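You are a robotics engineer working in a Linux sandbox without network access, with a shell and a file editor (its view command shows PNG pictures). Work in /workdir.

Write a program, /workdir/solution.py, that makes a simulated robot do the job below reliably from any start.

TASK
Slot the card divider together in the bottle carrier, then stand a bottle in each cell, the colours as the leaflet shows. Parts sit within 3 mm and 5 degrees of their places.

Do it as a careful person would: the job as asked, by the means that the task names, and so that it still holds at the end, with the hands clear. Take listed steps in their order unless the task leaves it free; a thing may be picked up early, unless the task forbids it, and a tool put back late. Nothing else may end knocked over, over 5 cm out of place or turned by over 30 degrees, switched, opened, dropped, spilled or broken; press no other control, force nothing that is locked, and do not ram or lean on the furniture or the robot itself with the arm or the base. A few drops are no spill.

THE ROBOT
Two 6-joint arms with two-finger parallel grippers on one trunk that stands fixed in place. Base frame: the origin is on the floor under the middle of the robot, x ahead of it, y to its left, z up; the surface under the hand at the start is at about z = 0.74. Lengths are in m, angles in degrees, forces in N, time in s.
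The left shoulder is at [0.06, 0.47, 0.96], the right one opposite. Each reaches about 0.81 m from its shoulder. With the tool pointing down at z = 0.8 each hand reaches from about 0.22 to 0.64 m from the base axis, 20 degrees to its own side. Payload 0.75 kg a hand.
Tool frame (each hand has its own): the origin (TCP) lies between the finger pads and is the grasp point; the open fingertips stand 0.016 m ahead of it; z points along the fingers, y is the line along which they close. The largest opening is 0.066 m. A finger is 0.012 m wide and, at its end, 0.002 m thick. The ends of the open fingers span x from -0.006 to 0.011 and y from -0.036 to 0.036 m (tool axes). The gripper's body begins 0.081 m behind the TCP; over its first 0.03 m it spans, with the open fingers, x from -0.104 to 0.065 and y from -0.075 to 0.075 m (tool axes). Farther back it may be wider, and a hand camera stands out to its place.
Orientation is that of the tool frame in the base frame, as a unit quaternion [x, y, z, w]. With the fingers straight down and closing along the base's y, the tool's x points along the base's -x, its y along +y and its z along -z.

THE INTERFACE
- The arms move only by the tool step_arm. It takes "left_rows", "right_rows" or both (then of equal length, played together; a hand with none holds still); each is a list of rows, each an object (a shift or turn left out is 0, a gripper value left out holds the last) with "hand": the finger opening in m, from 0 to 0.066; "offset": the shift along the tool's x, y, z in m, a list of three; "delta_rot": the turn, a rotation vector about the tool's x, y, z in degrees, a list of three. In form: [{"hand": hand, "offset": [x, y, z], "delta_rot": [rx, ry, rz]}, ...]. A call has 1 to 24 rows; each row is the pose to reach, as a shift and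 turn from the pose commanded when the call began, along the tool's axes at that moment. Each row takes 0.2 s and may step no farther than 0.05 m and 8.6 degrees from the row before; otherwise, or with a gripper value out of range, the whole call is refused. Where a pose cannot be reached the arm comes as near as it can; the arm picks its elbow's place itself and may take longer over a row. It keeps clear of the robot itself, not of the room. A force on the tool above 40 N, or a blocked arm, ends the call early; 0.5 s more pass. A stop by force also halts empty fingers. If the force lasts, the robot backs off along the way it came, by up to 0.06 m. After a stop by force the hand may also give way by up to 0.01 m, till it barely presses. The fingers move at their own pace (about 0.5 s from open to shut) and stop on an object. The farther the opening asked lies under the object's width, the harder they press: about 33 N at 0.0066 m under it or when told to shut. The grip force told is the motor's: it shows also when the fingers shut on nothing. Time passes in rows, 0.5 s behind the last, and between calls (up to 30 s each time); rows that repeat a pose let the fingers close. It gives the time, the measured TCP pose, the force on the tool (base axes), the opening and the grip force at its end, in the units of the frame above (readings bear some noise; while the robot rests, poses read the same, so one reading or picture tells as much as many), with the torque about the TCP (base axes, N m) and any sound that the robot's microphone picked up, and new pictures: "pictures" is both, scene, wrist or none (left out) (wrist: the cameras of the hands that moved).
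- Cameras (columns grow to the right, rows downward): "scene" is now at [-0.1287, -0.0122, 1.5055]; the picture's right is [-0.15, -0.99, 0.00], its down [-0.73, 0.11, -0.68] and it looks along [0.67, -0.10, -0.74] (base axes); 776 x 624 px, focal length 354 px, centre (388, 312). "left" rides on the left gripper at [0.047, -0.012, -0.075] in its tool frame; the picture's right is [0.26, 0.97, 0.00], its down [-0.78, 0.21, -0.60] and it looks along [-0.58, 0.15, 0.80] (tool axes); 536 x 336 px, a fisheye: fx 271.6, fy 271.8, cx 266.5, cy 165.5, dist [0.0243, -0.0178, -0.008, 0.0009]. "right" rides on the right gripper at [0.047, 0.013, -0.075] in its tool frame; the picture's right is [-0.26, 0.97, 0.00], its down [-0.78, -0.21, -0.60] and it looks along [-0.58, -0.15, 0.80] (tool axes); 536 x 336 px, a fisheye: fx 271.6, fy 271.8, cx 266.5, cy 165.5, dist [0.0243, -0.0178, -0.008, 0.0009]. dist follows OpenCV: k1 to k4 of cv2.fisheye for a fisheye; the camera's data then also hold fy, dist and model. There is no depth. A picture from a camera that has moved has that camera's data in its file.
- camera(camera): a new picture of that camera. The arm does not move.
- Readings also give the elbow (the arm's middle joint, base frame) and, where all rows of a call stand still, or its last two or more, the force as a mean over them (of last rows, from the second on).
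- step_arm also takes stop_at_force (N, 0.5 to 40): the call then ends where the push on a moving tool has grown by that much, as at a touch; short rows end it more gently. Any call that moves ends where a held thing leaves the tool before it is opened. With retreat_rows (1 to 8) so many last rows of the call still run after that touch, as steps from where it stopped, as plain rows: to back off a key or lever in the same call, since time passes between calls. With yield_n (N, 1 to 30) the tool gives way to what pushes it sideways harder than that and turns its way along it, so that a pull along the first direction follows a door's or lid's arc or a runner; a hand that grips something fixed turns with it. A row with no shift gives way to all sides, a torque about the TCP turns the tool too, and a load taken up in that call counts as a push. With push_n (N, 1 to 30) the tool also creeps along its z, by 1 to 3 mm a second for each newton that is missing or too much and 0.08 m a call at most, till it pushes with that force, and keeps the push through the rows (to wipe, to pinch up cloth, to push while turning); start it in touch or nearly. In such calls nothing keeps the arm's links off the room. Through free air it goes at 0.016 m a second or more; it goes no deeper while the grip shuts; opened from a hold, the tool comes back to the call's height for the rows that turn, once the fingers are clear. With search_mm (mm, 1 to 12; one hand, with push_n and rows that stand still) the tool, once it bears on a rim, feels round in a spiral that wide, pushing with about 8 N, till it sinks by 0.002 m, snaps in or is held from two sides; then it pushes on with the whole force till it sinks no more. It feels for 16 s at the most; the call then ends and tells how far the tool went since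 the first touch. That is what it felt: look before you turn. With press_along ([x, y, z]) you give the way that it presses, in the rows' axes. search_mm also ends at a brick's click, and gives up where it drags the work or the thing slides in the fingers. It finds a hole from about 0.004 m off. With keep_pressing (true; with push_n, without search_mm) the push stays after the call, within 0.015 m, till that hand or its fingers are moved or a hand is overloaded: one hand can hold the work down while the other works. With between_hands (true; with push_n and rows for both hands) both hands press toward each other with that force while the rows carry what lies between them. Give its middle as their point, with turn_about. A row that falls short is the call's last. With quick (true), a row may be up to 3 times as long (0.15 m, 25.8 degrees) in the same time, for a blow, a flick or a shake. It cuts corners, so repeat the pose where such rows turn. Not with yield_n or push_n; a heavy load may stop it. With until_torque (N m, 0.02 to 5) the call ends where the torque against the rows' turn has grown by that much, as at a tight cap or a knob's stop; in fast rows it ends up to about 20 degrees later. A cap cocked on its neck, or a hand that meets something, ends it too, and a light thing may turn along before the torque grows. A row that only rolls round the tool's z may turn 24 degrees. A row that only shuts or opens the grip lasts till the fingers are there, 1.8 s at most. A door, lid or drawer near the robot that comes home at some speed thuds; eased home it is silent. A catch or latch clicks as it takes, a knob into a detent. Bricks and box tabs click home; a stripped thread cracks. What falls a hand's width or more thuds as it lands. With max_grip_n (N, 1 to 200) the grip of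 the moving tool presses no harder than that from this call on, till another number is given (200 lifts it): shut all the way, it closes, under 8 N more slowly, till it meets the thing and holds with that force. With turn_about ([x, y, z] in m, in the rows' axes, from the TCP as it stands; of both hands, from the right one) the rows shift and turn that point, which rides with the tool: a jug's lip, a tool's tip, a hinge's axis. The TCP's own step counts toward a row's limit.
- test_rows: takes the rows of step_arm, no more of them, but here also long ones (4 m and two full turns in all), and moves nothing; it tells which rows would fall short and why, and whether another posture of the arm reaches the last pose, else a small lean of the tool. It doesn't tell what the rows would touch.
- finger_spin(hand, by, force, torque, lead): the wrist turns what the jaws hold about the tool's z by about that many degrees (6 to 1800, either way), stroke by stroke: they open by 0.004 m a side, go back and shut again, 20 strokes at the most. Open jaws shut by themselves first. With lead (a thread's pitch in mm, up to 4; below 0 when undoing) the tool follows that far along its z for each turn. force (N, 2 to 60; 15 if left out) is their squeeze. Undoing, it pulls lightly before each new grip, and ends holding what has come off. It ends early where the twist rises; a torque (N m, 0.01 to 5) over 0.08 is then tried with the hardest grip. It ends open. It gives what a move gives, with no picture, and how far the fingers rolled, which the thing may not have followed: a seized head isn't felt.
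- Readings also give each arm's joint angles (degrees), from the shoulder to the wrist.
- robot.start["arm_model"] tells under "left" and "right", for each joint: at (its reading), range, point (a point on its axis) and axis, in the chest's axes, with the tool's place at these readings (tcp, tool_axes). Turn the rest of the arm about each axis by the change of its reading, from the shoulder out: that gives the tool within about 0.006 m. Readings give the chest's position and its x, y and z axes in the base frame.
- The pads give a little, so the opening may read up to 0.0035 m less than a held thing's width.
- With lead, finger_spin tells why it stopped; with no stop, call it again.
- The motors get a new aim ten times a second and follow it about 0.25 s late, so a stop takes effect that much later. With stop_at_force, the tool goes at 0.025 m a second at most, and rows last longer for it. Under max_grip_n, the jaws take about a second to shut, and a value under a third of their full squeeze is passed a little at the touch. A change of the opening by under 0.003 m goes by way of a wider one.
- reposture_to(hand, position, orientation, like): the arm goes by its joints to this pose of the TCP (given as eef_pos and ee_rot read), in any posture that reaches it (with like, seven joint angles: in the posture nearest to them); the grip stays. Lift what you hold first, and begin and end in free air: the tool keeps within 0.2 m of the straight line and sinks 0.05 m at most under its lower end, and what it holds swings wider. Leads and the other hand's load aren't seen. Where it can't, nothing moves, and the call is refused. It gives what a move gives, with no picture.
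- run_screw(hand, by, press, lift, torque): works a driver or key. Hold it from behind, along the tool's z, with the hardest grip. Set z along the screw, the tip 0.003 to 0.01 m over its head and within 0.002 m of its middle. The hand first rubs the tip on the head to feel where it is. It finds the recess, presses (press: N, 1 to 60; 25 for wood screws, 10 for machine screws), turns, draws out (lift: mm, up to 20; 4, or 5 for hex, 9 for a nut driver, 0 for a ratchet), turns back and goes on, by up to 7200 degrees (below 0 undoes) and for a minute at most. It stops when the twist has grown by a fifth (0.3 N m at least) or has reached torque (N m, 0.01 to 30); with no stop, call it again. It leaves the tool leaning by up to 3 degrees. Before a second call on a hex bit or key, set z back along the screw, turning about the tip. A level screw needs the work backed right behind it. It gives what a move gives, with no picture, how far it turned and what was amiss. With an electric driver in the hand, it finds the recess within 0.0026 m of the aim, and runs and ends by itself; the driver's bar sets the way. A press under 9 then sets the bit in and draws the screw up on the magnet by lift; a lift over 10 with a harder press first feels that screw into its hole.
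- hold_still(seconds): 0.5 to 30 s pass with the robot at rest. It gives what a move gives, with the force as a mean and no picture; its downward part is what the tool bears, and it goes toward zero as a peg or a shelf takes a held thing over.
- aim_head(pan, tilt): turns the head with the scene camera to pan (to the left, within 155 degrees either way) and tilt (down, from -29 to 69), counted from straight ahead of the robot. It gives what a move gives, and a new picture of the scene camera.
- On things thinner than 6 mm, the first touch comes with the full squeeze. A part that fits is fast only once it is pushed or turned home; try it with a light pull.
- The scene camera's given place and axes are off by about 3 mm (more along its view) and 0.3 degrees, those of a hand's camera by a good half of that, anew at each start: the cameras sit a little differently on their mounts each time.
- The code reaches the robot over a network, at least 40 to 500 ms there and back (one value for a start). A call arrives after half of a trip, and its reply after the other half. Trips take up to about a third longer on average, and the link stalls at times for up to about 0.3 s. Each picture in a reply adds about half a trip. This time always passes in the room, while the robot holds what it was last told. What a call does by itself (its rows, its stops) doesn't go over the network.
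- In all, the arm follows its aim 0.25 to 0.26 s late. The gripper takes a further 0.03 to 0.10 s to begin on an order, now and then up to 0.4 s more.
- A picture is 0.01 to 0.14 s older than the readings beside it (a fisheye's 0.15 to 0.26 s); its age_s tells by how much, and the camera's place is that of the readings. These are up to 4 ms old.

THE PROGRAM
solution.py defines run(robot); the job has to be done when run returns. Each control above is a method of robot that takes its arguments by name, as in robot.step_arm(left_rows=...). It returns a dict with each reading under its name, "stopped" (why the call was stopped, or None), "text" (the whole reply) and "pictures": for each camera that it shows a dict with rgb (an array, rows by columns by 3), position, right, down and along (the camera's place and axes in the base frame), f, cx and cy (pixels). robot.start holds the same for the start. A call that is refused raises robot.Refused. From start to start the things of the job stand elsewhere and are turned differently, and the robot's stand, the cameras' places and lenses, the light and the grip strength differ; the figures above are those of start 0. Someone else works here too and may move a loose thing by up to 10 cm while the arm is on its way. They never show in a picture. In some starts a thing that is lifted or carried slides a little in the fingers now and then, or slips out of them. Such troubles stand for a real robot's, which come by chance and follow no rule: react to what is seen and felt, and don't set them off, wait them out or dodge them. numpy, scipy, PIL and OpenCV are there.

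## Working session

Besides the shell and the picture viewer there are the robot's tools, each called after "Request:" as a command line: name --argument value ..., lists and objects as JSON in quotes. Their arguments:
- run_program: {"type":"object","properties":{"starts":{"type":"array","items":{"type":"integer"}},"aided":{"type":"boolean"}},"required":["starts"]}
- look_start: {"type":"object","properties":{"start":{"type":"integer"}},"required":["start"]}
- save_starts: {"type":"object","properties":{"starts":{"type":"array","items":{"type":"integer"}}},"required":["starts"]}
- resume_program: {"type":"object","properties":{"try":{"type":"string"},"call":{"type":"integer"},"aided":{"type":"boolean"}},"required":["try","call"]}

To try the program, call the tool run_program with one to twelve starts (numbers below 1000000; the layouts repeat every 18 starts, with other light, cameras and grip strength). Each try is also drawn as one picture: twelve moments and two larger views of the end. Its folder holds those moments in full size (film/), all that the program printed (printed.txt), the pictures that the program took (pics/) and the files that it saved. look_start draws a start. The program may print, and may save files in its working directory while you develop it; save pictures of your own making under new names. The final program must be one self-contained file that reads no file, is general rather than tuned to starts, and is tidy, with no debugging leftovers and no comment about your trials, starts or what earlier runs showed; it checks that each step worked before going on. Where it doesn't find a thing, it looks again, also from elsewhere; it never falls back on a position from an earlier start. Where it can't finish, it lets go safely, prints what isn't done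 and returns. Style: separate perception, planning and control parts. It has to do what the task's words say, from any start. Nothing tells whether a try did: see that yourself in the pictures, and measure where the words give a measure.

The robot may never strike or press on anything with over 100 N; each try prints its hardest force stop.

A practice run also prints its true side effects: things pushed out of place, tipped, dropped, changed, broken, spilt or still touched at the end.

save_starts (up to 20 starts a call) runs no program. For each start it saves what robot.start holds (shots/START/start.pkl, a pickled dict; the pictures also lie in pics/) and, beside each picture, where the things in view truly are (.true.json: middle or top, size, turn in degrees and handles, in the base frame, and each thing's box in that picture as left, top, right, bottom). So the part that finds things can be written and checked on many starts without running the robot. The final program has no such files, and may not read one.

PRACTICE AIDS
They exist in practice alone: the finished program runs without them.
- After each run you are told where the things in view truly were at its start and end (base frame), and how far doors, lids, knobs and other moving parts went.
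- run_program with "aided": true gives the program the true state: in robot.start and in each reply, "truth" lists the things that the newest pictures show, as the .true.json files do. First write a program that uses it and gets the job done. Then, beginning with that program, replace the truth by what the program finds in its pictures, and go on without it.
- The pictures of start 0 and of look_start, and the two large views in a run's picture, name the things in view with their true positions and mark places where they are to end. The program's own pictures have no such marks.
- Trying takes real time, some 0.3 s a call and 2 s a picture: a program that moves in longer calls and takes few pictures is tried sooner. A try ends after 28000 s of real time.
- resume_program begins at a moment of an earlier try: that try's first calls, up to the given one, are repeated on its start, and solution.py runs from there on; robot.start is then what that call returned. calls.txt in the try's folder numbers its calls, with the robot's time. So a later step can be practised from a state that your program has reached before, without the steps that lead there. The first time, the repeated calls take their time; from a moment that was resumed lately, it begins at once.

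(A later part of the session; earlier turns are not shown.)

```bash
cd /workdir && cat src/c_fit.py src/d_survey.py
```

```text
# ======================================================================================================================
# Perception: pictures and outlines
# ======================================================================================================================

COLOURS = ("clear", "green", "amber", "blue")
# Colour weights under which the inside of an outline reads higher than its outside.
TINTS = {"bright": (0.25, 0.25, 0.25), "dark": (-0.25, -0.25, -0.25), "brown": (0.8, 0.0, -0.8),
         "green": (-0.6, 1.0, -0.4), "amber": (0.9, -0.5, -0.4), "blue": (-0.5, -0.4, 0.9)}
CONTRAST = 0.07
EDGE_NOISE = 1.5
LEAST_SUPPORT = 0.5
WORK_AREA = np.array([[0.16, -0.72], [0.92, 0.6]])
# The leaflet leans back, and its view of the filled carrier from above is at its lower right.
LEAFLET_LEAN, PLAN_MIDDLE, PLAN_PITCH = 30 * DEG, np.array([0.128, 0, 0.065]), 0.033
# Two convex pieces that cover one shut finger, in the tool frame.
FINGER_HULLS = [np.array(corners) * MM for corners in (
    [[-4, 1, 18], [6, 0, 18], [-18, 4, -42], [18, 4, -50], [-22, 30, -46], [22, 26, -46]],
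    [[-19, 4, -38], [-22, 7, -78], [-20, 36, -50], [27, 10, -48], [23, 28, -50], [27, 6, -58], [31, 26, -58],
     [30, 7, -82], [14, 28, -76]])]


def frame_of(picture):
    u, _, v = np.linalg.svd(np.c_[picture["right"], picture["down"], picture["along"]])
    return pose(picture["position"], u @ v)


class Lens:
    """Projection of one camera; a hand's camera also knows its mount, and so what the fingers hide."""

    def __init__(self, picture, mount=None):
        self.shape = picture["rgb"].shape[:2]
        self.focal = np.array([picture["f"], picture.get("fy", picture["f"])])
        self.centre = np.array([picture["cx"], picture["cy"]])
        self.fisheye = picture.get("dist")
        self.mount = mount
        self.masks = {}

    def project(self, points):
        """Pixels of points given in the camera's frame."""
        radius = np.linalg.norm(points[..., :2], axis=-1, keepdims=True) + 1e-12
        angle = np.minimum(np.arctan2(radius, points[..., 2:]), 1.4)
        if self.fisheye is None:
            out = np.tan(angle)
        else:
            out = angle * np.polyval(np.r_[self.fisheye[::-1], 1], angle ** 2)
        return self.centre + self.focal * points[..., :2] * out / radius

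    def mask(self, opening):
        """The pixels that show the room."""
        key = round(opening / MM)
        if key not in self.masks:
            mask = np.ones(self.shape, np.uint8)
            if self.mount is not None:
                pixels = np.moveaxis(np.indices(self.shape)[::-1], 0, -1)
                mask[np.linalg.norm((pixels - self.centre) / self.focal, axis=-1) > 1.03] = 0
                for corners, side in itertools.product(FINGER_HULLS, (-1, 1)):
                    corners = carry(inverse(self.mount), (corners + Y * opening / 2) * [1, side, 1])
                    points = np.linspace(corners[:, None], corners[None], 8).reshape(-1, 3)
                    cv2.fillConvexPoly(mask, cv2.convexHull(self.project(points).astype(np.int32)), 0)
            self.masks[key] = cv2.erode(mask, np.ones((9, 9)), borderValue=0).astype(bool)
        return self.masks[key]

    def shows(self, pixels, opening):
        return at_pixels(self.mask(opening), pixels)


def at_pixels(image, pixels):
    """Values of the nearest pixels; the picture's border stands for all that lies beyond it."""
    columns = np.clip(pixels[..., 0] + 0.5, 0, image.shape[1] - 1).astype(np.intp)
    return image[np.clip(pixels[..., 1] + 0.5, 0, image.shape[0] - 1).astype(np.intp), columns]


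def hidden(eye, points, things, balls=None):
    """Which points are hidden from the eye by the things or the balls."""
    rays = points - eye
    blocked = np.zeros(len(points), bool)
    for T, half, _ in (solid for thing in things for solid in thing.solids()):
        origin, way = (eye - T[:3, 3]) @ T[:3, :3], rays @ T[:3, :3] + 1e-12
        near, far = ((s * np.sign(way) * half - origin) / way for s in (-1, 1))
        blocked |= (near.max(1) < np.minimum(far.min(1), 0.99)) & (far.min(1) > 0)
    if balls is not None:
        centres, length = balls[0] - eye, np.linalg.norm(rays, axis=1, keepdims=True)
        along = unit(rays) @ centres.T
        miss = (centres ** 2).sum(1) - along ** 2
        blocked |= ((along > 0) & (along < length) & (miss < balls[1] ** 2)).any(1)
    return blocked


class View:
    """A picture with its camera's pose, the balls of the arms in it, and colours relative to the table's."""

    def __init__(self, rgb, lens, camera_pose, balls, opening=0.0):
        self.lens, self.pose, self.balls, self.opening = lens, camera_pose, balls, opening
        spots = np.mgrid[0.2:0.8:0.01, -0.6:0.6:0.01, TABLE:TABLE + 1].reshape(3, -1).T
        pixels = self.project(spots[self.sees(spots, [])])
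        table = np.median(at_pixels(rgb, pixels) if len(pixels) else rgb.reshape(-1, 3), axis=0)
        self.colours = cv2.GaussianBlur((rgb / np.maximum(table, 10)).astype(np.float32), (0, 0), 0.6)
        self.tints = np.einsum("tc,vuc->tvu", np.float32(list(TINTS.values())), self.colours, order="C")

    @property
    def eye(self):
        return self.pose[:3, 3]

    def project(self, points):
        return self.lens.project((points - self.eye) @ self.pose[:3, :3])

    def sees(self, points, others):
        seen = self.lens.shows(self.project(points), self.opening)
        seen[seen] = ~hidden(self.eye, points[seen], others, self.balls)
        return seen


def rectangle(x, y, z):
    return np.array([[x, y, z], [-x, y, z], [-x, -y, z], [x, -y, z]])


def ring(radius, z):
    return rot(Z, np.arange(48) * np.pi / 24) @ [radius, 0, z]


BOTTLE_BODY = np.concatenate([ring(radius, height) for radius, height in BOTTLE_PROFILE])


def patches(thing):
    """Convex patches of the thing, the top one first: corners in its own frame, tint, height up to which it counts."""
    x, y, z = SIZE[thing.kind] * [0.5, 0.5, 1]
    block = np.r_[rectangle(x, y, z), rectangle(x, y, 0)]
    if thing.kind == "mat":
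        return [(block, "dark", np.inf)]
    if thing.kind == "leaflet":
        return [(block, "bright", np.inf), (PLAN_MIDDLE + rectangle(0.068, 0.035, 0)[:, [0, 2, 1]], "dark", np.inf)]
    if thing.kind == "carrier":
        return [(rectangle(x, y, z), "bright", np.inf), (rectangle(x - WALL, y - WALL, z), "dark", np.inf)]
    if thing.kind == "bottle":
        cap, glass = ("bright", "dark") if thing.colour == "clear" else (thing.colour,) * 2
        return [(ring(CAP_RADIUS, z), cap, np.inf), (BOTTLE_BODY, glass, BOTTLE_PROFILE[-2][1])]
    return [(rectangle(x, y, z), "bright", np.inf), (block, "brown", z - MM)]


def contour(corners, eye, spacing):
    """Points and tangents along the outline of the corners as the eye sees it, clockwise and an angle apart."""
    ahead = unit(unit(corners - eye).mean(0))
    right = unit(np.cross(ahead, X if abs(ahead[0]) < 0.8 else Y))
    local = (corners - eye) @ np.c_[right, np.cross(ahead, right), ahead]
    flat = local[:, :2] / np.maximum(local[:, 2:], 1e-3)
    loop = corners[cv2.convexHull(np.float32(flat * 1000), returnPoints=False).ravel()]
    sides = np.roll(loop, -1, 0) - loop
    ends = np.cumsum(np.linalg.norm(unit(loop + sides - eye) - unit(loop - eye), axis=1))
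    count = max(int(ends[-1] / spacing), 10)
    place = np.interp((np.arange(count) + 0.5) / count * ends[-1], np.r_[0, ends], np.arange(len(loop) + 1))
    side = np.minimum(place.astype(int), len(loop) - 1)
    return loop[side] + sides[side] * (place - side)[:, None], unit(sides[side])


class Outline:
    """The visible edge points of a thing in a view, and how they move with a twist of the thing about the pivot."""

    SPACING = 4.0

    def __init__(self, view, thing, others, pivot):
        self.view, self.thing = view, thing
        eye = carry(inverse(thing.pose), view.eye)
        parts = []
        for patch, (corners, tint, ceiling) in enumerate(patches(thing)):
            points, tangents = contour(corners, eye, self.SPACING / view.lens.focal[0])
            labels = np.tile([patch, list(TINTS).index(tint)], (len(points), 1))
            part = np.c_[carry(thing.pose, points), tangents @ thing.pose[:3, :3].T, labels]
            parts.append(part[points[:, 2] < ceiling])
        table = np.concatenate(parts)
        table = table[view.sees(table[:, :3], [other for other in others if other is not thing])]
        points, tangents = table[:, :3], table[:, 3:6]
        self.patch, self.tint = table[:, 6:].T.astype(int)
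        self.pixels = view.project(points)
        slope = np.stack([view.project(points + 1e-5 * axis) - self.pixels for axis in (X, Y, Z)], -1) / 1e-5
        self.normals = unit(np.einsum("nij,nj->ni", slope, tangents))[:, ::-1] * [1, -1]
        self.motion = np.concatenate([slope, np.cross((points - pivot)[:, None], slope)], -1)

    def edges(self, reach):
        """For each point the offset along its normal to the best edge within reach, and that edge's strength."""
        steps = np.arange(-2 * reach - 3, 2 * reach + 4) / 2
        pixels = self.pixels[:, None] + steps[:, None] * self.normals[:, None]
        where = [np.broadcast_to(self.tint[:, None], pixels.shape[:2]), pixels[..., 1], pixels[..., 0]]
        profile = map_coordinates(self.view.tints, where, order=1, mode="nearest")
        drop = (profile[:, :-4] - profile[:, 4:]) / CONTRAST
        before, here, after, steps = drop[:, :-2], drop[:, 1:-1], drop[:, 2:], steps[3:-3]
        strength = np.where((here >= before) & (here > after), np.maximum(here, 0), 0)
        best = (np.arange(len(drop)), (np.tanh(strength / 2) / (1 + (steps / reach) ** 2)).argmax(1))
        between = (before - after)[best] / np.minimum((before - 2 * here + after)[best], -1e-6) / 4
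        return steps[best[1]] + np.clip(between, -0.5, 0.5), np.clip(1.5 * strength[best] - 0.5, 0, 1)

    def match(self, twists, stride):
        """How much of the outline lies on edges after each of the twists, roughly."""
        image, part = self.view.tints, slice(None, None, stride)
        pixels = np.float32(self.pixels[part]) + np.tensordot(np.float32(twists), np.float32(self.motion[part]), (1, 2))
        levels = []
        for side in (-2, 2):
            spot = (pixels + np.float32(side * self.normals[part] + 0.5)).astype(np.int32)
            levels.append(image[self.tint[part], spot[..., 1].clip(0, image.shape[1] - 1),
                                spot[..., 0].clip(0, image.shape[2] - 1)])
        return np.tanh((levels[0] - levels[1]) / (3 * CONTRAST)).sum(1)

    def hits(self):
        """For each point, whether it lies on an edge."""
        offsets, strength = self.edges(2)
        return (np.abs(offsets) < 1.3) * strength


def coarse_search(outlines, motions):
    """The values of unit normal unknowns that best lay the outlines on edges; motions map them to twists."""
    slopes = np.concatenate([outline.motion @ motion for outline, motion in zip(outlines, motions)])
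    _, travel, axes = np.linalg.svd(slopes.reshape(-1, slopes.shape[-1]) / np.sqrt(len(slopes)), full_matrices=False)
    stride, random = len(slopes) // 140 + 1, np.random.default_rng(0)

    def merit(values):
        flat = values.reshape(-1, len(travel))
        match = sum(outline.match(flat @ motion.T, stride) for outline, motion in zip(outlines, motions))
        return (match - 0.5 * (flat ** 2).sum(1)).reshape(values.shape[:-1])

    count = int(np.clip(30 * np.prod(np.maximum(travel / 1.5, 1)), 200, 40000))
    values = 1.2 * random.normal(size=(count, len(travel)))
    values = values[np.argsort(-merit(values))[:8 + count // 800]]
    for pixels in (3, 3, 2, 2, 1, 1, 0.5):
        steps = random.normal(size=(len(values), 40, len(travel))) / np.sqrt(4 + 2 * (travel / pixels) ** 2) @ axes
        steps[:, 0] = 0
        merits = merit(values[:, None] + steps)
        values = values + steps[np.arange(len(values)), merits.argmax(1)]
    return values[merits.max(1).argmax()]


@dataclass(eq=False)
class Play:
    """How some things or views may be off together: the columns of spread are twists about the pivot, one sigma each.

    A fit leaves here what the pictures told about them, as an information matrix over those columns.
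    """
    members: list
    spread: np.ndarray
    pivot: np.ndarray
    information: np.ndarray = None


def play_in(frame, members, shift, turn):
    """Play along and about the axes of a frame."""
    sigma = np.r_[shift, turn]
    return Play(members, (np.kron(np.eye(2), frame[:3, :3]) * sigma)[:, sigma > 0], frame[:3, 3])


def sliding(thing, shift, turn=0.0, riders=()):
    """Play of a thing on the table."""
    return play_in(pose(thing.pose[:3, 3]), [thing, *riders], [shift, shift, 0], [0, 0, turn])


def fit(views, things, plays, others=()):
    """Move things and views within their play till the things' outlines lie on the pictures' edges."""
    pivot, hiders = things[0].top, list({*things, *others})
    ends = np.cumsum([play.spread.shape[1] for play in plays])
    columns = [slice(end - play.spread.shape[1], end) for play, end in zip(plays, ends)]
    motion = {node: np.zeros((6, ends[-1])) for node in [*views, *hiders, *(m for p in plays for m in p.members)]}
    for play, span in zip(plays, columns):
        for member in play.members:
            motion[member][:, span] = repivot(play.pivot, pivot) @ play.spread
    pairs = [(view, thing, motion[thing] - motion[view]) for view in views for thing in things]
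    pairs = [pair for pair in pairs if pair[2].any()]
    values = np.zeros(ends[-1])

    def advance(step):
        values[:] += step
        for play, span in zip(plays, columns):
            for member in play.members:
                member.pose = twisted(member.pose, play.spread @ step[span], play.pivot)

    for span in columns:
        own = [(Outline(view, thing, hiders, pivot), relative[:, span]) for view, thing, relative in pairs
               if relative[:, span].any() and not relative[:, span.stop:].any()]
        if sum(len(outline.pixels) for outline, _ in own) >= 10:
            advance(np.eye(len(values))[:, span] @ coarse_search(*zip(*own)))
    for reach in (5, 3, 2, 2):
        outlines = [Outline(view, thing, hiders, pivot) for view, thing, _ in pairs]
        rows = np.concatenate([np.einsum("ni,nij->nj", outline.normals, outline.motion) @ pair[2]
                               for outline, pair in zip(outlines, pairs)])
        offsets, strength = np.concatenate([outline.edges(reach) for outline in outlines], axis=1)
        step = np.zeros(len(values))
        for _ in range(5):
            weights = strength / (1 + ((offsets - rows @ step) / (0.4 * reach)) ** 2) / EDGE_NOISE ** 2
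            normal = rows.T @ (rows * weights[:, None]) + np.eye(len(values))
            step = np.linalg.solve(normal, rows.T @ (weights * offsets) - values)
        advance(step)
    for play, span in zip(plays, columns):
        play.information = inverse(inverse(normal)[span, span]) - np.eye(span.stop - span.start)


def support(views, thing, others=(), patch=None):
    """The share of the thing's visible outline that lies on edges; little that is visible counts against it."""
    outlines = [Outline(view, thing, others, thing.top) for view in views]
    hits = np.concatenate([outline.hits()[(outline.patch == patch) | (patch is None)] for outline in outlines])
    return hits.sum() / (len(hits) + 2)


def locate(views, things, plays, others, sought):
    """Fit, if need be once more with wider play. Whether the sought things were found; if not, nothing is moved."""
    before = {member: member.pose for play in plays for member in play.members}
    for widening in (1, 3):
        for play in plays:
            play.spread = play.spread * widening
        fit(views, things, plays, others)
        if all(support(views, thing, others) > LEAST_SUPPORT for thing in sought):
            return True
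        for member, T in before.items():
            member.pose = T
    return False


class Calibration:
    """Learns an arm's errors from pictures in which its camera's pose was found."""

    SCATTER = np.diag(np.r_[[0.8 * MM] * 3, [0.15 * DEG] * 3] ** 2)

    def __init__(self, chain, q, picture):
        self.chain = chain
        self.given_mount = inverse(chain.read_pose(q)) @ frame_of(picture)
        self.lens = Lens(picture, self.given_mount)
        self.covariance = np.diag(chain.ERROR_SPREAD ** 2)
        self.sightings = []

    def mount(self, errors):
        return self.given_mount @ pose(errors[..., 15:18], Rotation.from_rotvec(errors[..., 18:21]).as_matrix())

    def camera_pose(self, q, errors):
        return self.chain.modelled_pose(q, errors) @ self.mount(errors)

    def slopes(self, q, pivot):
        """The camera's pose, and its twist about the pivot for each error."""
        errors = self.chain.errors
        T = self.camera_pose(q, errors)
        D = self.camera_pose(q, errors + 1e-6 * np.eye(len(errors))) @ inverse(T) - np.eye(4)
        return T, np.c_[D[:, :3] @ np.r_[pivot, 1], D[:, 2, 1], D[:, 0, 2], D[:, 1, 0]].T / 1e-6

    def play(self, q, members):
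        pivot = self.chain.true_pose(q)[:3, 3]
        slopes = self.slopes(q, pivot)[1]
        return Play(members, np.linalg.cholesky(slopes @ self.covariance @ slopes.T + self.SCATTER), pivot)

    def learn(self, q, expected, seen, play):
        """Add a sighting and estimate the errors anew from all of them."""
        unspread = inverse(play.spread)
        values = unspread @ twist_between(expected, seen, play.pivot)
        information = unspread.T @ play.information @ unspread
        damping = inverse(np.eye(6) + information @ self.SCATTER)
        self.sightings.append((q, seen, play.pivot, damping @ information, damping @ unspread.T @ values))
        for _ in range(2):
            normal = np.diag(self.chain.ERROR_SPREAD ** -2.0)
            pull = -normal @ self.chain.errors
            for joints, camera, pivot, weight, held_back in self.sightings:
                T, slopes = self.slopes(joints, pivot)
                normal += slopes.T @ weight @ slopes
                pull += slopes.T @ (weight @ twist_between(T, camera, pivot) + held_back)
            self.covariance = inverse(normal)
            self.chain.errors += self.covariance @ pull
        self.lens.mount, self.lens.masks = self.mount(self.chain.errors), {}

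    def pin(self, q, seen):
        """Make the arm's pose agree with where its camera was seen to be."""
        self.chain.slack = inverse(self.chain.modelled_pose(q, self.chain.errors)) @ seen @ inverse(
            self.mount(self.chain.errors))


# ======================================================================================================================
# Perception: finding the things and reading the leaflet
# ======================================================================================================================

GRID = 0.002


def colour_votes(views, points, others):
    """How many sightings of the points show each of the bottles' colours."""
    seen = np.concatenate([at_pixels(view.colours, view.project(points[view.sees(points, others)])) for view in views])
    tinge = seen @ np.transpose([TINTS[colour] for colour in COLOURS[1:]]) / (seen.mean(1, keepdims=True) + 0.05)
    return np.bincount(np.c_[np.full(len(seen), 0.25), tinge].argmax(1), minlength=len(COLOURS))


def cap_colour(views, bottle, others):
    votes = colour_votes(views, carry(bottle.pose, ring(CAP_RADIUS / 2, BOTTLE_HEIGHT)),
                         [other for other in others if other is not bottle])
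    return COLOURS[votes.argmax()] if votes.any() else None


class Level:
    """The edges of several views laid on one level plane, in which the tops of standing things are matched."""

    def __init__(self, views, height, others, area=WORK_AREA):
        axes = [np.arange(low, high, GRID) for low, high in area.T]
        self.spots = np.stack(np.broadcast_arrays(axes[0][:, None], axes[1], height), -1)
        self.layers = []
        for view in views:
            sparse = self.spots[1::3, 1::3]
            seen = view.sees(sparse.reshape(-1, 3), others).reshape(sparse.shape[:2])
            seen = cv2.resize(np.float32(seen), self.spots.shape[1::-1])
            self.layers.append((view, np.float32(view.project(self.spots)), seen))

    def matches(self, model, turns, count):
        """Copies of the model where its top fits best, tried at so many turns within a half turn."""
        corners, tint, _ = patches(model)[0]
        slopes, cover = 0, 0
        for view, pixels, seen in self.layers:
            slope = np.array(np.gradient(cv2.remap(view.tints[list(TINTS).index(tint)], pixels, None, cv2.INTER_LINEAR)))
            slopes, cover = slopes + seen * slope / (np.hypot(*slope) + CONTRAST), cover + seen
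        points, tangents = contour(corners, 10 * Z, 0.05 * GRID)
        if model.kind == "carrier":
            inner = contour(patches(model)[1][0], 10 * Z, 0.05 * GRID)
            points, tangents = np.r_[points, inner[0]], np.r_[tangents, -inner[1]]
        yaws, scores = np.arange(turns) * np.pi / turns, []
        for turn in rot(Z, yaws):
            cells, inward = np.rint(points @ turn.T / GRID).astype(int)[:, :2], np.cross(tangents, Z) @ turn.T
            half = np.abs(cells).max(0)
            kernels = np.zeros((*(2 * half + 1), 3), np.float32)
            np.add.at(kernels, tuple((cells + half).T), (inward + Z) / len(points))
            along_x, along_y, seen = (cv2.filter2D(image, -1, kernels[..., k], borderType=cv2.BORDER_CONSTANT)
                                      for k, image in enumerate((*slopes, cover)))
            scores.append((along_x + along_y) / (seen + 0.5))
        best = np.max(scores, axis=0)
        peaks = np.argwhere(best == maximum_filter(best, 15))
        return [replace(model, pose=on_table(*self.spots[i, j, :2], yaws[np.argmax([s[i, j] for s in scores])],
                                             model.pose[2, 3] - TABLE))
                for i, j in peaks[np.argsort(-best[tuple(peaks.T)])[:count]]]


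def confirm(views, candidates, others, least):
    """Fit each candidate where it stands; those with enough support, the best first."""
    rated = []
    for thing in candidates:
        fit(views, [thing], [sliding(thing, 3 * MM, 2 * DEG * (thing.kind != "bottle"))], others)
        rated.append((likeness(views, thing, others), thing))
    return [thing for rating, thing in sorted(rated, key=lambda pair: -pair[0]) if rating >= least]


def likeness(views, thing, others):
    """How well the views agree that the thing is where its pose says, from 0 to 1."""
    if thing.kind == "bottle" and cap_colour(views, thing, others) != thing.colour:
        return 0.0
    top, rest = (support(views, thing, others, patch) for patch in (0, 1))
    return top if thing.colour == "clear" else (top + rest) / 2


def apart(candidates, distance):
    """The candidates without those that stand within the distance of an earlier one."""
    kept = []
    for thing in candidates:
        if all(flat_distance(thing.pose, other.pose) > distance for other in kept):
            kept.append(thing)
    return kept


def find_carrier(views):
    """The carrier, its x axis toward the robot's right, or None."""
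    model = Thing("carrier", on_table(0, 0, height=SIZE["mat"][2]))
    for carrier in confirm(views, Level(views, model.top[2], []).matches(model, 60, 4), [], 0.55):
        if carrier.pose[1, 0] > 0:
            carrier.pose = carrier.pose @ HALF_TURN
        return carrier
    return None


def find_mat(views, carrier):
    mat = Thing("mat", shifted(carrier.pose, -Z * SIZE["mat"][2]))
    fit(views, [mat], [sliding(mat, 0.015, 4 * DEG)], [carrier])
    return mat if support(views, mat, [carrier]) > 0.5 else None


def find_strips(views, kinds, others, area=WORK_AREA):
    """Standing strips, at most one for each entry of kinds."""
    level, found = Level(views, TABLE + STRIP_HEIGHT, others, area), []
    for kind, turns in (("long", 60), ("short", 36)):
        if kind in kinds:
            candidates = level.matches(Thing(kind, on_table(0, 0)), turns, 6 + 3 * kinds.count(kind))
            candidates = [strip for strip in candidates if not overlaps(strip, others + found)]
            found += apart(confirm(views, candidates, others + found, 0.55), 0.025)[:kinds.count(kind)]
    return found


def find_bottles(views, colours, others, area=WORK_AREA):
    """Standing bottles, at most one for each entry of colours."""
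    level, found = Level(views, TABLE + BOTTLE_HEIGHT, others, area), []
    for colour in sorted(set(colours), key=COLOURS.index, reverse=True):
        candidates = level.matches(Thing("bottle", on_table(0, 0), colour), 1, 4 + colours.count(colour))
        candidates = [bottle for bottle in candidates if not overlaps(bottle, others + found)]
        found += apart(confirm(views, candidates, others + found, 0.55), 0.04)[:colours.count(colour)]
    return found


def overlaps(thing, others):
    """Whether the middle of the thing lies in or right beside the ground plan of another."""
    middle = carry(thing.pose, Z * SIZE[thing.kind][2] / 2)
    return any((np.abs(carry(inverse(other.pose), middle)[:2]) < SIZE[other.kind][:2] / 2 + 0.01).all()
               for other in others if other.kind not in ("mat", "stand"))


def find_leaflet(views):
    guesses = [Thing("leaflet", on_table(x, y, -np.pi / 2, 0.008) @ pose(rotation=rot(X, -LEAFLET_LEAN)))
               for x in (0.62, 0.72, 0.82) for y in (-0.24, -0.08, 0.08, 0.24)]
    for shift, turn, kept in ((0.045, 8 * DEG, 3), (0.01, 3 * DEG, 1)):
        for leaflet in guesses:
            fit(views, [leaflet], [sliding(leaflet, shift, turn)])
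        guesses = sorted(guesses, key=lambda leaflet: -likeness(views, leaflet, []))[:kept]
    return guesses[0] if likeness(views, guesses[0], []) > 0.5 else None


def read_leaflet(views, leaflet, others):
    """The colours of the cells, the front row first and each from the left; None unless all are plain to see."""
    colours = []
    for row, column in itertools.product((-0.5, 0.5), (-1.5, -0.5, 0.5, 1.5)):
        disc = PLAN_MIDDLE + (X * column + Z * row) * PLAN_PITCH + ring(0.27 * PLAN_PITCH, 0)[:, [0, 2, 1]]
        votes = colour_votes(views, carry(leaflet.pose, disc), [other for other in others if other is not leaflet])
        if votes.max() < max(15, 0.7 * votes.sum()):
            return None
        colours.append(COLOURS[votes.argmax()])
    return colours


def looks_bare(view, spot, others):
    """Whether the view shows nothing but the table round the spot."""
    points = carry(spot, np.r_[ring(0.015, 0)[::3], ring(0.03, 0)[::2], ring(0.045, 0)])
    seen = at_pixels(view.colours, view.project(points[view.sees(points, others)]))
    return len(seen) > 0.6 * len(points) and np.abs(seen - 1).max() < 0.3


@dataclass(eq=False)
class Place:
    """Where a part belongs, in the carrier's frame, and the part that sits there."""
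    name: str
    kind: str
    offset: np.ndarray
    colour: str = ""
    part: Thing = None

    def takes(self, thing):
        return (thing.kind, thing.colour) == (self.kind, self.colour)


class Table:
    """What is known of the things on the table. The places are listed in the order of work."""

    def __init__(self):
        self.carrier = self.mat = self.leaflet = None
        self.stands, self.loose = [], []
        self.cells = [Place(f"{row} cell {column + 1}", "bottle", pose([(column - 1.5) * PITCH, y * PITCH, FLOOR]))
                      for row, y in (("front", -0.5), ("back", 0.5)) for column in range(4)]
        self.places = [Place("long grooves", "long", pose(FLOOR * Z))]
        self.places += [Place(f"{name} slot", "short", pose([x * PITCH, 0, FLOOR], rot(Z, np.pi / 2)))
                        for name, x in (("middle", 0), ("right", 1), ("left", -1))]
        self.places += [self.cells[k] for k in (1, 2, 0, 3, 5, 6, 4, 7)]

    @property
    def seated(self):
        return [place.part for place in self.places if place.part]

    @property
    def open_places(self):
        return [place for place in self.places if not place.part]

    def things(self, *without):
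        known = [self.carrier, self.mat, self.leaflet, *self.stands, *self.seated, *self.loose]
        return [thing for thing in known if thing and thing not in without]

    def in_carrier(self, offset):
        return self.carrier.pose @ offset

    def carrier_play(self, shift=2 * MM, turn=0.7 * DEG):
        return sliding(self.carrier, shift, turn, self.seated)

    @property
    def landmarks(self):
        return [thing for thing in (self.carrier, self.mat) if thing]

    def misfit(self, part, place):
        """How far the part's middle is from its place, and how far the part leans."""
        middle = Z * SIZE[part.kind][2] / 2
        return np.linalg.norm(carry(part.pose, middle) - carry(self.in_carrier(place.offset), middle)), lean(part.pose)

    def find_parts(self, views):
        """Add the loose parts that the views show, as far as open places still lack theirs."""
        lacking = self.lacking()
        strips = find_strips(views, [place.kind for place in lacking], self.things())
        self.loose += strips
        self.stands = apart(self.stands + [Thing("stand", strip.pose) for strip in strips], 0.02)
        self.loose += find_bottles(views, [place.colour for place in lacking if place.colour], self.things())

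    def lacking(self):
        """The open places for which no loose part is known."""
        places = self.open_places
        for part in self.loose:
            places = [place for place in places if place is not next((p for p in places if p.takes(part)), None)]
        return places
```

```bash
cd /workdir && cat src/e_plan.py
```

```text
# ======================================================================================================================
# Planning: clearance, routes and viewpoints
# ======================================================================================================================

WIDE_OPEN = 0.066
LONGEST_SPAN = 0.599
# The robot's own platform and the feet of its arms.
FURNITURE = [(pose([-0.13, 0, 0.785]), np.array([0.3, 0.7, 0.045]), 0),
             *((pose([0.06, y, 0.83]), np.full(3, 0.06), 0.06) for y in (-0.47, 0.47))]


def joined(balls):
    """One set of balls out of several, each for one posture or many."""
    return (np.concatenate([centres.reshape(-1, 3) for centres, _ in balls]),
            np.concatenate([np.broadcast_to(radii, centres.shape[:-1]).ravel() for centres, radii in balls]))


class Room:
    """What an arm has to keep clear of: the table (or a higher level), things and the other arm's balls."""

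    def __init__(self, things, balls=None, level=TABLE):
        self.solids = FURNITURE + [solid for thing in things for solid in thing.solids()]
        self.balls, self.level = balls, level

    def clearance(self, centres, radii):
        """The least gap of each set of balls, counted up to 5 cm."""
        points = centres.reshape(-1, 3)
        gaps = points[:, 2] - self.level
        for T, half, rounding in self.solids:
            near = (np.abs(points - T[:3, 3]) < np.abs(T[:3, :3]) @ half + 0.095).all(1)
            beyond = np.maximum(np.abs((points[near] - T[:3, 3]) @ T[:3, :3]) - half + [rounding, rounding, 0], 0)
            beside = np.maximum(np.hypot(beyond[:, 0], beyond[:, 1]) - rounding, 0)
            gaps[near] = np.minimum(gaps[near], np.hypot(beside, beyond[:, 2]))
        if self.balls is not None:
            distances, nearest = KDTree(self.balls[0]).query(points, 4)
            gaps = np.minimum(gaps, (distances - self.balls[1][nearest]).min(1))
        return np.minimum((gaps.reshape(centres.shape[:-1]) - radii).min(-1), 0.05)


def workable(chain, q):
    """Whether postures lie inside the joints' ranges, with neither elbow nor wrist straight or folded up."""
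    margin = np.array([4, 1, 4, 4, 8, 4]) * DEG
    inside = ((q > chain.low + margin) & (q < chain.high - margin)).all(-1)
    wrist_bend = q[..., 4] + min(chain.errors[4], 0)
    return inside & (q[..., 2] > 23 * DEG) & (q[..., 2] < 155 * DEG) & (wrist_bend > 9 * DEG)


def level_path(chain, stops):
    """A path through four stops on which the tool only turns as it must between the first and the last."""
    q = np.concatenate([np.linspace(a, b, 10) for a, b in zip(stops, stops[1:])])
    T, swing = chain.true_pose(q), rot(Z, q[:, 0])
    ends = Rotation.from_matrix((np.swapaxes(swing, 1, 2) @ T[:, :3, :3])[[0, -1]])
    R = swing @ Slerp([0, 1], ends)(np.clip((np.arange(30) - 10) / 9, 0, 1)).as_matrix()
    return chain.solve(pose(T[:, :3, 3] + (R - T[:, :3, :3])[:, :, 2] * chain.HAND, R))


def paced(chain, stops):
    """The path through the stops in rows of even length, shorter ones at both ends."""
    q = np.r_[[stops[0]], chain.divide(stops, 0.02, 5 * DEG)]
    T = chain.read_pose(q)
    D = inverse(T[:-1]) @ T[1:]
    length = np.r_[0, np.cumsum(np.max([np.linalg.norm(D[:, :3, 3], axis=1) / 0.028,
                                        Rotation.from_matrix(D[:, :3, :3]).magnitude() / (7 * DEG),
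                                        np.abs(np.diff(q, axis=0)).max(1) / (10 * DEG)], axis=0) + 1e-9)]
    marks = np.cumsum(np.r_[0.35, 0.7, np.ones(max(int(length[-1]) - 1, 0)), 0.7, 0.35])
    marks *= length[-1] / marks[-1]
    return np.transpose([np.interp(marks, length, column) for column in q.T])


def plan_route(chain, start, goal, tool_balls, room, upright=False, margin=0.015):
    """Rows from one posture to another, drawing the hand up and in on the way as far as needed; or None."""
    ends = room.clearance(*arm_balls(chain, np.array([start, goal]), tool_balls))
    for share, high in itertools.product((0, 0.15, 0.3, 0.5, 0.75, 1), ([5, 70], [-25, 110])):
        lifted = [q + share * np.r_[0, np.array(high) * DEG - q[1:3], 0, 0, 0] for q in (start, goal)]
        stops = np.array([start, *lifted, goal])
        if upright:
            stops = level_path(chain, stops)
            if not (np.abs(np.diff(stops, axis=0)) < 1).all() or (np.abs(stops[:, 3:]) > chain.high[3:] - DEG).any():
                continue
        path = paced(chain, stops)
        rows = np.arange(len(path))
        needed = np.minimum(np.minimum(ends[0] + 0.004 * rows, ends[1] + 0.004 * rows[::-1]) - 2 * MM, margin)
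        if (room.clearance(*arm_balls(chain, path, tool_balls)) >= needed).all():
            return path
    return None


def parked(chain, q):
    """A posture beside the work, out of the scene camera's way."""
    return np.r_[np.array([20 * np.sign(chain.shoulder[1]), -20, 108, 0, 88]) * DEG, np.clip(q[5], -2.7, 2.7)]


FROM_ABOVE = [(tilt, np.pi) for tilt in (25 * DEG, 37 * DEG, 50 * DEG, 62 * DEG)]
FROM_ASIDE = [(tilt, 0.0) for tilt in (-10 * DEG, 3 * DEG, 15 * DEG, 27 * DEG)]
ASKEW = [(tilt, roll) for tilt in (15 * DEG, 35 * DEG) for roll in (-np.pi / 2, np.pi / 2)]


def viewpoints(calibration, aim, distances, attitudes, room, margin):
    """Free postures in which the hand's camera looks at the aim, and the camera's poses in them."""
    chain, mount = calibration.chain, calibration.lens.mount
    azimuth, tilt, roll, distance = np.transpose(
        [(a, *b, c) for a in np.arange(24) * 15 * DEG for b in attitudes for c in distances])
    R = tool_rotation(azimuth, tilt, roll) @ mount[:3, :3]
    cameras = pose(aim - distance[:, None] * R[:, :, 2], R)
    q = chain.solve(cameras @ inverse(mount))
    free = workable(chain, q) & (q[:, 2] > 35 * DEG)
    free[free] = room.clearance(*arm_balls(chain, q[free], hand_balls(WIDE_OPEN))) >= margin
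    return q[free], cameras[free]


def share_in_sight(lens, cameras, points, things=(), balls=None):
    """For each pose of a hand's camera the share of the points that it would show."""
    shown = [lens.shows(lens.project(carry(inverse(T), points)), WIDE_OPEN) & ~hidden(T[:3, 3], points, things, balls)
             for T in cameras]
    return np.mean(shown, axis=1) if shown else np.zeros(0)


def travel(start, goals):
    return np.abs(goals - start).max(-1)


def rim_points(carrier):
    corners = carry(carrier.pose, patches(carrier)[0][0])
    return np.linspace(corners, np.roll(corners, 1, 0), 6, endpoint=False).reshape(-1, 3) + Z * MM


def plan_calibration_view(calibration, start, carrier, room):
    """The posture whose picture of the carrier tells most about the arm's errors; or None."""
    first = not calibration.sightings
    q, cameras = viewpoints(calibration, carrier.top, (0.3, 0.35) if first else (0.24, 0.3, 0.36),
                            FROM_ABOVE + FROM_ASIDE + ASKEW, room, 0.05 if first else 0.025)
    merit = 8 * share_in_sight(calibration.lens, cameras, rim_points(carrier)) - 0.7 * travel(start, q)
    if not first:
        merit += [np.linalg.slogdet(calibration.play(joints, []).spread)[1] for joints in q]
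    return q[merit.argmax()] if len(q) else None


def plan_overview(calibration, start, aim, carrier, room):
    """A posture for a picture of the table round the aim, if possible with the carrier in it; or None."""
    q, cameras = viewpoints(calibration, aim, (0.3, 0.35), FROM_ABOVE + FROM_ASIDE[:1], room, 0.025)
    around = aim + np.r_[ring(0.08, 0)[::4], ring(0.17, 0)[::2]]
    merit = (2 * share_in_sight(calibration.lens, cameras, around) - 0.12 * travel(start, q)
             + share_in_sight(calibration.lens, cameras, rim_points(carrier)))
    return q[merit.argmax()] if len(q) else None


def plan_watch(calibration, start, thing, carrier, others, worker):
    """A posture from which the free hand sees a held thing over the carrier along the thing's y; or None."""
    x, y, z = SIZE[thing.kind] * [0.5, 0.5, 0.7]
    outline = carry(thing.pose, [[a * x, 0, b * z] for a in (-1, 1) for b in (0, 0.15, 0.3, 0.6, 1)] +
                    [[a * x, 0, 0] for a in (-0.5, 0, 0.5)])
    q, cameras = viewpoints(calibration, (2 * thing.pose[:3, 3] + carrier.top) / 3, (0.23, 0.28, 0.34), FROM_ASIDE,
                            Room(others, joined([worker])), 0.03)
    merit = np.abs(cameras[:, :3, 2] @ thing.pose[:3, 1]) - 0.15 * travel(start, q)
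    merit -= 3 * np.linalg.norm(cameras[:, :3, 3] - thing.pose[:3, 3], axis=1)
    best = np.argsort(-merit)[:70]
    in_the_way = (worker[0][len(worker[0]) // 2], worker[1])
    merit = merit[best] + sum(
        weight * share_in_sight(calibration.lens, cameras[best], points, things, in_the_way)
        for weight, points, things in ((2.5, outline, others), (1.5, rim_points(carrier), [*others, thing])))
    return q[best[merit.argmax()]] if len(q) else None


# ======================================================================================================================
# Planning: which hand takes a thing how, and by way of where
# ======================================================================================================================

RISES = np.array([0, 0.03, 0.06, 0.095, 0.125, 0.162])
TILTS = np.array([12, 20, 28, 35, 42, 48, 54, 59, 63, 67, 72]) * DEG
# Where the TCP goes in the thing's frame, and how far the fingers open round it.
GRASP_POINT = {"long": [-0.025, 0, 0.072], "short": [-0.029, 0, 0.072], "bottle": [0, 0, 0.128]}
OPENING_TO_TAKE = {"long": 0.022, "short": 0.022, "bottle": 0.036}
OPENING_TO_LEAVE = {"long": 0.016, "short": 0.016, "bottle": 0.029}
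FINGERTIP_LEAD = 0.008


@dataclass(eq=False)
class Station:
    """How an arm stands at a thing: the thing's pose, the tool's in the thing's frame, the joints at each rise."""
    chain: Chain
    pose: np.ndarray
    grasp: np.ndarray
    joints: np.ndarray
    cost: float

    def swept(self, opening):
        return arm_balls(self.chain, self.joints, hand_balls(opening))


@dataclass
class Leg:
    """One hand's share in moving a thing."""
    start: Station
    end: Station
    cost: float


def raised(chain, T, rise):
    """Tool poses moved up, and toward the shoulder as far as reach demands; and that distance."""
    T = shifted(T, np.multiply.outer(rise, Z))
    wrist = chain.wrist_offset(T)
    allowed = np.sqrt(np.maximum(LONGEST_SPAN ** 2 - wrist[..., 2] ** 2, 0))
    pull = np.maximum(np.linalg.norm(wrist[..., :2], axis=-1) - allowed, 0)
    return shifted(T, -pull[..., None] * unit(wrist * [1, 1, 0])), pull


def grasps_for(kind):
    """Tool poses in the thing's frame; a cap may also be held nearer to the fingertips."""
    grasps = pose(GRASP_POINT[kind], tool_rotation(0.0, TILTS))
    return np.r_[grasps, grasps[TILTS > 30 * DEG] @ pose(-FINGERTIP_LEAD * Z)] if kind == "bottle" else grasps


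def ways_round(kind, T):
    """The poses in which the thing looks the same, each with no extra cost."""
    turns = 36 if kind == "bottle" else 2
    return T @ pose(rotation=rot(Z, np.arange(turns) * 2 * np.pi / turns)), np.zeros(turns)


def ways_to_take(thing):
    """As ways_round; a strip may also be taken by fingers that lean across it, at a cost."""
    poses, costs = ways_round(thing.kind, thing.pose)
    if thing.kind == "bottle":
        return poses, costs
    leans = np.r_[0, mirrored([[4], [7], [9], [11], [13], [16]], 0).ravel()]
    hinge = Z * GRASP_POINT[thing.kind][2]
    leaning = pose(hinge, rot(X, leans * DEG)) @ pose(-hinge)
    return (poses[:, None] @ leaning).reshape(-1, 4, 4), np.tile(np.abs(leans), len(poses))


def find_stations(chain, kind, ways, grasps, room, opening, straight, rises=RISES):
    """The best station for each grasp and each way that the wrist is rolled. The hand must be able to go straight
    up by `straight`, and the thing has to be clear of the room above that."""
    poses, extra = ways
    T, pull = raised(chain, (poses[:, None] @ grasps)[:, :, None], rises)
    q = chain.solve(T)
    able = workable(chain, q).all(-1) & ~pull[..., rises <= straight].any(-1)
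    way, grasp = np.nonzero(able & (np.abs(np.diff(q, axis=-2)) < 1).all((-1, -2)))
    q, pull = q[way, grasp], pull[way, grasp]
    gap = room.clearance(*arm_balls(chain, q, hand_balls(opening))).min(-1)
    for index in np.unique(grasp):
        load = arm_balls(chain, q[grasp == index][:, rises > straight], load_balls(kind, inverse(grasps[index])))
        drawn_in = pull[grasp == index][:, rises > straight] > 0
        gap[grasp == index] = np.minimum(gap[grasp == index],
                                         np.where(drawn_in, room.clearance(*load), 1).min(-1, initial=1))
    tilt = np.arccos(-grasps[grasp, 2, 2])
    cost = (extra[way] + ((tilt - 35 * DEG) / (20 * DEG)) ** 2 + np.exp((0.008 - gap) / 0.004) + 10 * pull[:, -1]
            + np.exp((36 * DEG - q[:, rises <= straight, 2].min(-1)) / (8 * DEG))
            + np.exp((20 * DEG - q[..., 4].min(-1)) / (8 * DEG)) + np.exp((q[:, 0, 1] - 66 * DEG) / (2 * DEG))
            + 1.5 * np.linalg.norm(grasps[grasp, :3, 3] - GRASP_POINT[kind], axis=-1) / FINGERTIP_LEAD
            + np.exp((np.abs(q[..., 5]).max(-1) - 168 * DEG) / (5 * DEG)) + 0.2 * np.abs(np.pi - np.abs(q[:, 0, 5])))
    return {(grasp[k], q[k, 0, 5] > 0): Station(chain, poses[way[k]], grasps[grasp[k]], q[k], cost[k])
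            for k in np.argsort(-cost) if gap[k] > 3 * MM}


def best_leg(kind, starts, ends):
    """The cheapest pair of stations with one grasp; a bottle is not swung round to the wrist's other roll."""
    legs = [Leg(a, b, a.cost + b.cost + 0.2 * travel(a.joints[-1], b.joints[-1]))
            for (grasp, roll), a in starts.items() for (other_grasp, other_roll), b in ends.items()
            if grasp == other_grasp and (roll == other_roll or kind != "bottle")]
    return min(legs, key=lambda leg: leg.cost, default=None)


def total(legs):
    return sum(leg.cost + 2.5 for leg in legs) if legs and all(legs) else np.inf


def plan_move(chains, thing, goal, others, spots=(), held=None):
    """One or two legs that bring the thing to the goal, or None. Between two legs a strip goes from hand to hand and
    a bottle stands on one of the spots. `held` is the station of a hand that has the thing already."""
    kind, room = thing.kind, Room(others)
    grasps = np.r_[grasps_for(kind), [held.grasp] if held else np.zeros((0, 4, 4))]

    def stations(ways, opening, straight):
        return {chain: find_stations(chain, kind, ways, grasps, room, opening[kind], straight) for chain in chains}

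    def depth(T):
        return RISES[3] if overlaps(Thing(kind, T), [t for t in others if t.kind == "carrier"]) else RISES[1]

    def legs(starts, ends):
        return [best_leg(kind, starts[chain], ends[chain]) for chain in starts]

    starts = ({held.chain: {(len(grasps) - 1, held.joints[0, 5] > 0): held}} if held
              else stations(ways_to_take(thing), OPENING_TO_TAKE, depth(thing.pose)))
    if not any(starts.values()):
        return None
    ends = stations(ways_round(kind, goal), OPENING_TO_LEAVE, depth(goal))
    plans = [[leg] for leg in legs(starts, ends)]
    if min(map(total, plans)) > 6 and any(ends.values()):
        if kind == "bottle":
            vias = [stations(ways_round(kind, spot), OPENING_TO_TAKE, RISES[1]) for spot in spots]
        else:
            vias = [{chain: meeting(chain, kind, grasps, room, x, y) for chain in chains}
                    for x in (0.34, 0.42) for y in (-0.05, 0.05)]
        plans += [[first, second] for via in vias for first in legs(starts, via) for second in legs(via, ends)
                  if first and second and (kind == "bottle" or first.end.chain is not second.start.chain)]
    best = min(plans, key=total)
    return best if total(best) < np.inf else None


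def meeting(chain, kind, grasps, room, x, y):
    """Stations at a strip that is held up across the table, each hand at its own end."""
    T = on_table(x, y, -np.sign(chain.shoulder[1]) * np.pi / 2, RISES[-1] + 0.01)
    stations = find_stations(chain, kind, (T[None], np.zeros(1)), grasps, room, OPENING_TO_TAKE[kind], 1.0, RISES[:3])
    return {key: station for key, station in stations.items() if np.arccos(-station.grasp[2, 2]) > 32 * DEG}


def free_spots(things):
    """Places on the table with room round a bottle, those that both arms reach best first."""
    spots = np.mgrid[0.27:0.66:0.03, -0.54:0.4:0.03, TABLE:TABLE + 1].reshape(3, -1).T
    column = spots[:, None] + np.outer([0, 0.06, 0.12], Z)
    spots = spots[Room(things, level=0).clearance(column, np.array([0.01, 0.035, 0.035])) > 0.03]
    return [pose(spot) for spot in spots[np.argsort(np.hypot(spots[:, 0] - 0.06, np.abs(spots[:, 1]) + 0.47))]]


def spread_out(spots, count):
    return [thing.pose for thing in apart([Thing("bottle", spot) for spot in spots], 0.07)[:count]]


def plan_filling(chains, table, place, relays, without=()):
    """The loose part for a place, and its legs. Of like parts, one farther left goes to a place farther left."""
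    parts = sorted((part for part in table.loose if place.takes(part)), key=lambda part: part.pose[1, 3])
    if place.kind == "bottle" and any(other.colour == place.colour and other.offset[0, 3] > place.offset[0, 3]
                                      for other in table.open_places):
        parts.reverse()
    options = []
    for rank, part in enumerate(parts):
        legs = plan_move(chains, part, table.in_carrier(place.offset), table.things(part, *without), relays)
        options.append((total(legs) + 4 * rank, part, legs))
        if options[-1][0] < 4 * rank + 8:
            break
    return min(options, key=lambda option: option[0], default=(0, None, None))[1:]


def plan_aside(chains, table, bottle, spots, held=None):
    """The leg that stands a bottle well away from the carrier and the strips, or None."""
    busy = [table.carrier, *table.stands]
    spots = [spot for spot in spots if min(flat_distance(spot, thing.pose) for thing in busy) > 0.26
             and flat_distance(spot, bottle.pose) > 0.05]
    plans = [plan_move(chains, bottle, spot, table.things(bottle), held=held) for spot in spread_out(spots, 5)]
    return min(plans, key=total, default=None)


def plan_step(chains, table, spots, load=None, held=None):
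    """The thing to move next, its place (None for a bottle that is only in the way) and its legs; or None."""
    place, relays = table.open_places[0], spread_out(spots, 6)
    if load:
        legs = place.takes(load) and plan_move(chains, load, table.in_carrier(place.offset), table.things(load),
                                               relays, held)
        if legs:
            return load, place, legs
        legs = load.kind == "bottle" and plan_aside(chains, table, load, spots, held)
        return (load, None, legs) if legs else None
    part, legs = plan_filling(chains, table, place, relays)
    if total(legs) > 8:
        bottles = [thing for thing in table.loose if thing.kind == "bottle"]
        free_part, free_legs = plan_filling(chains, table, place, relays, bottles)
        if total(free_legs) < total(legs) - 5:
            swept = joined([station.swept(OPENING_TO_TAKE[place.kind]) for leg in free_legs
                            for station in (leg.start, leg.end)])
            gaps = {bottle: Room([bottle], level=0).clearance(*swept) for bottle in bottles if bottle is not free_part}
            for bottle in sorted((bottle for bottle in gaps if gaps[bottle] < 0.01), key=gaps.get):
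                aside = plan_aside(chains, table, bottle, spots)
                if aside:
                    return bottle, None, aside
    return (part, place, legs) if legs else None
```

```bash
cd /workdir && cat src/f_arm.py
```

```text
# ======================================================================================================================
# Control: moving an arm
# ======================================================================================================================

class Trouble(Exception):
    """A step did not work."""


class Arm:
    """Drives one arm along joint paths, leading each joint by its sag and by the friction in its way of travel."""

    SAG = np.array([0, 0.165, 0.18, 0.55, 0.55, 0]) * DEG
    FRICTION = np.array([0.27, 0.18, 0.40, 0.14, 0.11, 0.28]) * DEG
    FRICTION_PER_LOAD = np.array([0, 0.077, 0, 0.15, 0, 0]) * DEG
    REVERSAL = np.array([0.05, 0.1, 0.12, 0.15, 0.15, 0.2]) * DEG
    LEAST_ELBOW = 19 * DEG

    def __init__(self, robot, side):
        self.robot, self.side = robot, side
        self.chain = Chain(side, robot.start)
        self.load = self.in_hand = None
        self.note(robot.start)
        self.calibration = Calibration(self.chain, self.q, robot.start["pictures"][side])
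        self.way = np.zeros(6)
        self.bias = -self.trail(self.q, self.way)
        self.command = self.q.copy()

    def note(self, reply):
        self.q = self.chain.joints_from(reply)
        self.opening = reply[self.side + "_gripper_width"]
        if self.load:
            self.load.pose = self.pose @ self.in_hand

    @property
    def pose(self):
        return self.chain.true_pose(self.q)

    def tool_balls(self):
        balls = hand_balls(self.opening)
        return np.r_[balls, load_balls(self.load.kind, self.in_hand)] if self.load else balls

    def balls(self):
        return arm_balls(self.chain, self.q, hand_balls(self.opening))

    def trail(self, q, way):
        """How far the joints come to rest from their command after travelling this way."""
        load = self.chain.gravity(q)
        return self.SAG * load - way * (self.FRICTION + self.FRICTION_PER_LOAD * np.abs(load))

    def anchor(self):
        """In free air: command an absolute pose, so that later steps, which are relative, start from a known one."""
        self.command = self.q - self.trail(self.q, 0.0)
        T = self.chain.read_pose(self.command)
        like = np.insert(self.command * self.chain.signs / DEG, 2, 0.0)
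        self.note(self.robot.reposture_to(hand=self.side, position=T[:3, 3].tolist(), like=like.tolist(),
                                          orientation=Rotation.from_matrix(T[:3, :3]).as_quat().tolist()))
        self.way, self.bias = np.zeros(6), np.zeros(6)

    def send(self, commands, opening=None, **options):
        """Play joint commands as rows, as many calls as that takes."""
        commands = self.chain.divide([self.command, *commands], 0.045, 8 * DEG)
        for first in range(0, len(commands), 24):
            part = commands[first:first + 24]
            steps = inverse(self.chain.read_pose(self.command)) @ self.chain.read_pose(part)
            rows = [{"offset": T[:3, 3].round(6).tolist(),
                     "delta_rot": Rotation.from_matrix(T[:3, :3]).as_rotvec(degrees=True).round(4).tolist()}
                    for T in steps]
            if opening is not None:
                rows = [dict(row, hand=opening) for row in rows]
            reply = self.robot.step_arm(**{self.side + "_rows": rows}, **options)
            self.note(reply)
            self.command = part[-1]
            if reply["stopped"] or "out of reach" in reply["text"]:
                self.command = self.q - self.trail(self.q, self.way) - self.bias
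                raise Trouble(f"the {self.side} arm stopped: {reply['stopped'] or 'out of reach'}")

    def follow(self, path, opening=None, free=True):
        """Move through the joint readings of the path, one row each. Only a move in free air trims the bias."""
        if np.isnan(path).any():
            raise Trouble(f"the {self.side} arm does not reach")
        commands, before = [], self.q
        for q in path:
            self.way = np.clip(self.way + (q - before) / self.REVERSAL, -1, 1)
            commands.append(q - self.trail(q, self.way) - self.bias)
            before = q
        low = np.where(np.arange(6) == 2, self.LEAST_ELBOW, self.chain.low + 0.5 * DEG)
        self.send(np.clip(commands, low, self.chain.high - 0.5 * DEG), opening)
        if free:
            self.bias += 0.35 * np.clip(self.q - path[-1], -DEG, DEG)

    def glide(self, *goals, step=0.012, free=True):
        """Move the tool in straight lines through true poses."""
        poses = [self.pose]
        for goal in goals:
            twist = twist_between(poses[-1], goal, goal[:3, 3])
            rows = int(max(np.linalg.norm(twist[:3]) / step, np.linalg.norm(twist[3:]) / (2 * DEG))) + 1
            poses.extend(line(poses[-1], goal, rows))
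        self.follow(self.chain.solve(np.array(poses[1:])), free=free)

    def settle(self, goal, points, tolerance):
        """Glide to a pose, and correct till the points, given in the tool frame, are where they should be."""
        for _ in range(3):
            self.glide(goal)
            if np.linalg.norm((carry(self.pose, points) - carry(goal, points)) * [1, 1, 0.6], axis=1).max() < tolerance:
                break

    def move_over(self, T, first, last, opening=None):
        """Move up or down between two heights above a pose, gently at both ends."""
        share = (1 - np.cos(np.linspace(0, np.pi, int(abs(last - first) / 0.018) + 3)[1:])) / 2
        self.follow(self.chain.solve(raised(self.chain, T, first + share * (last - first))[0]), opening)

    def rise(self, height):
        self.move_over(self.pose, 0.0, height)

    def grip(self, opening):
        self.send([self.command], opening)

    def feels(self, kind):
        """Whether the shut fingers stand as far apart as a thing of this kind keeps them."""
        return 0.011 < self.opening < 0.024 if kind == "bottle" else 0.001 < self.opening < 0.008

    def let_go(self, opening):
        self.load = None
        self.grip(opening)

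    def load_play(self):
        """How the load may sit otherwise than thought: it can slide and swivel between the pads."""
        turn = [1, 3, 1] if self.load.kind == "bottle" else [0.5, 3, 0.5]
        return play_in(self.pose, [self.load], np.array([3, 1.2, 3]) * MM, np.array(turn) * DEG)
```

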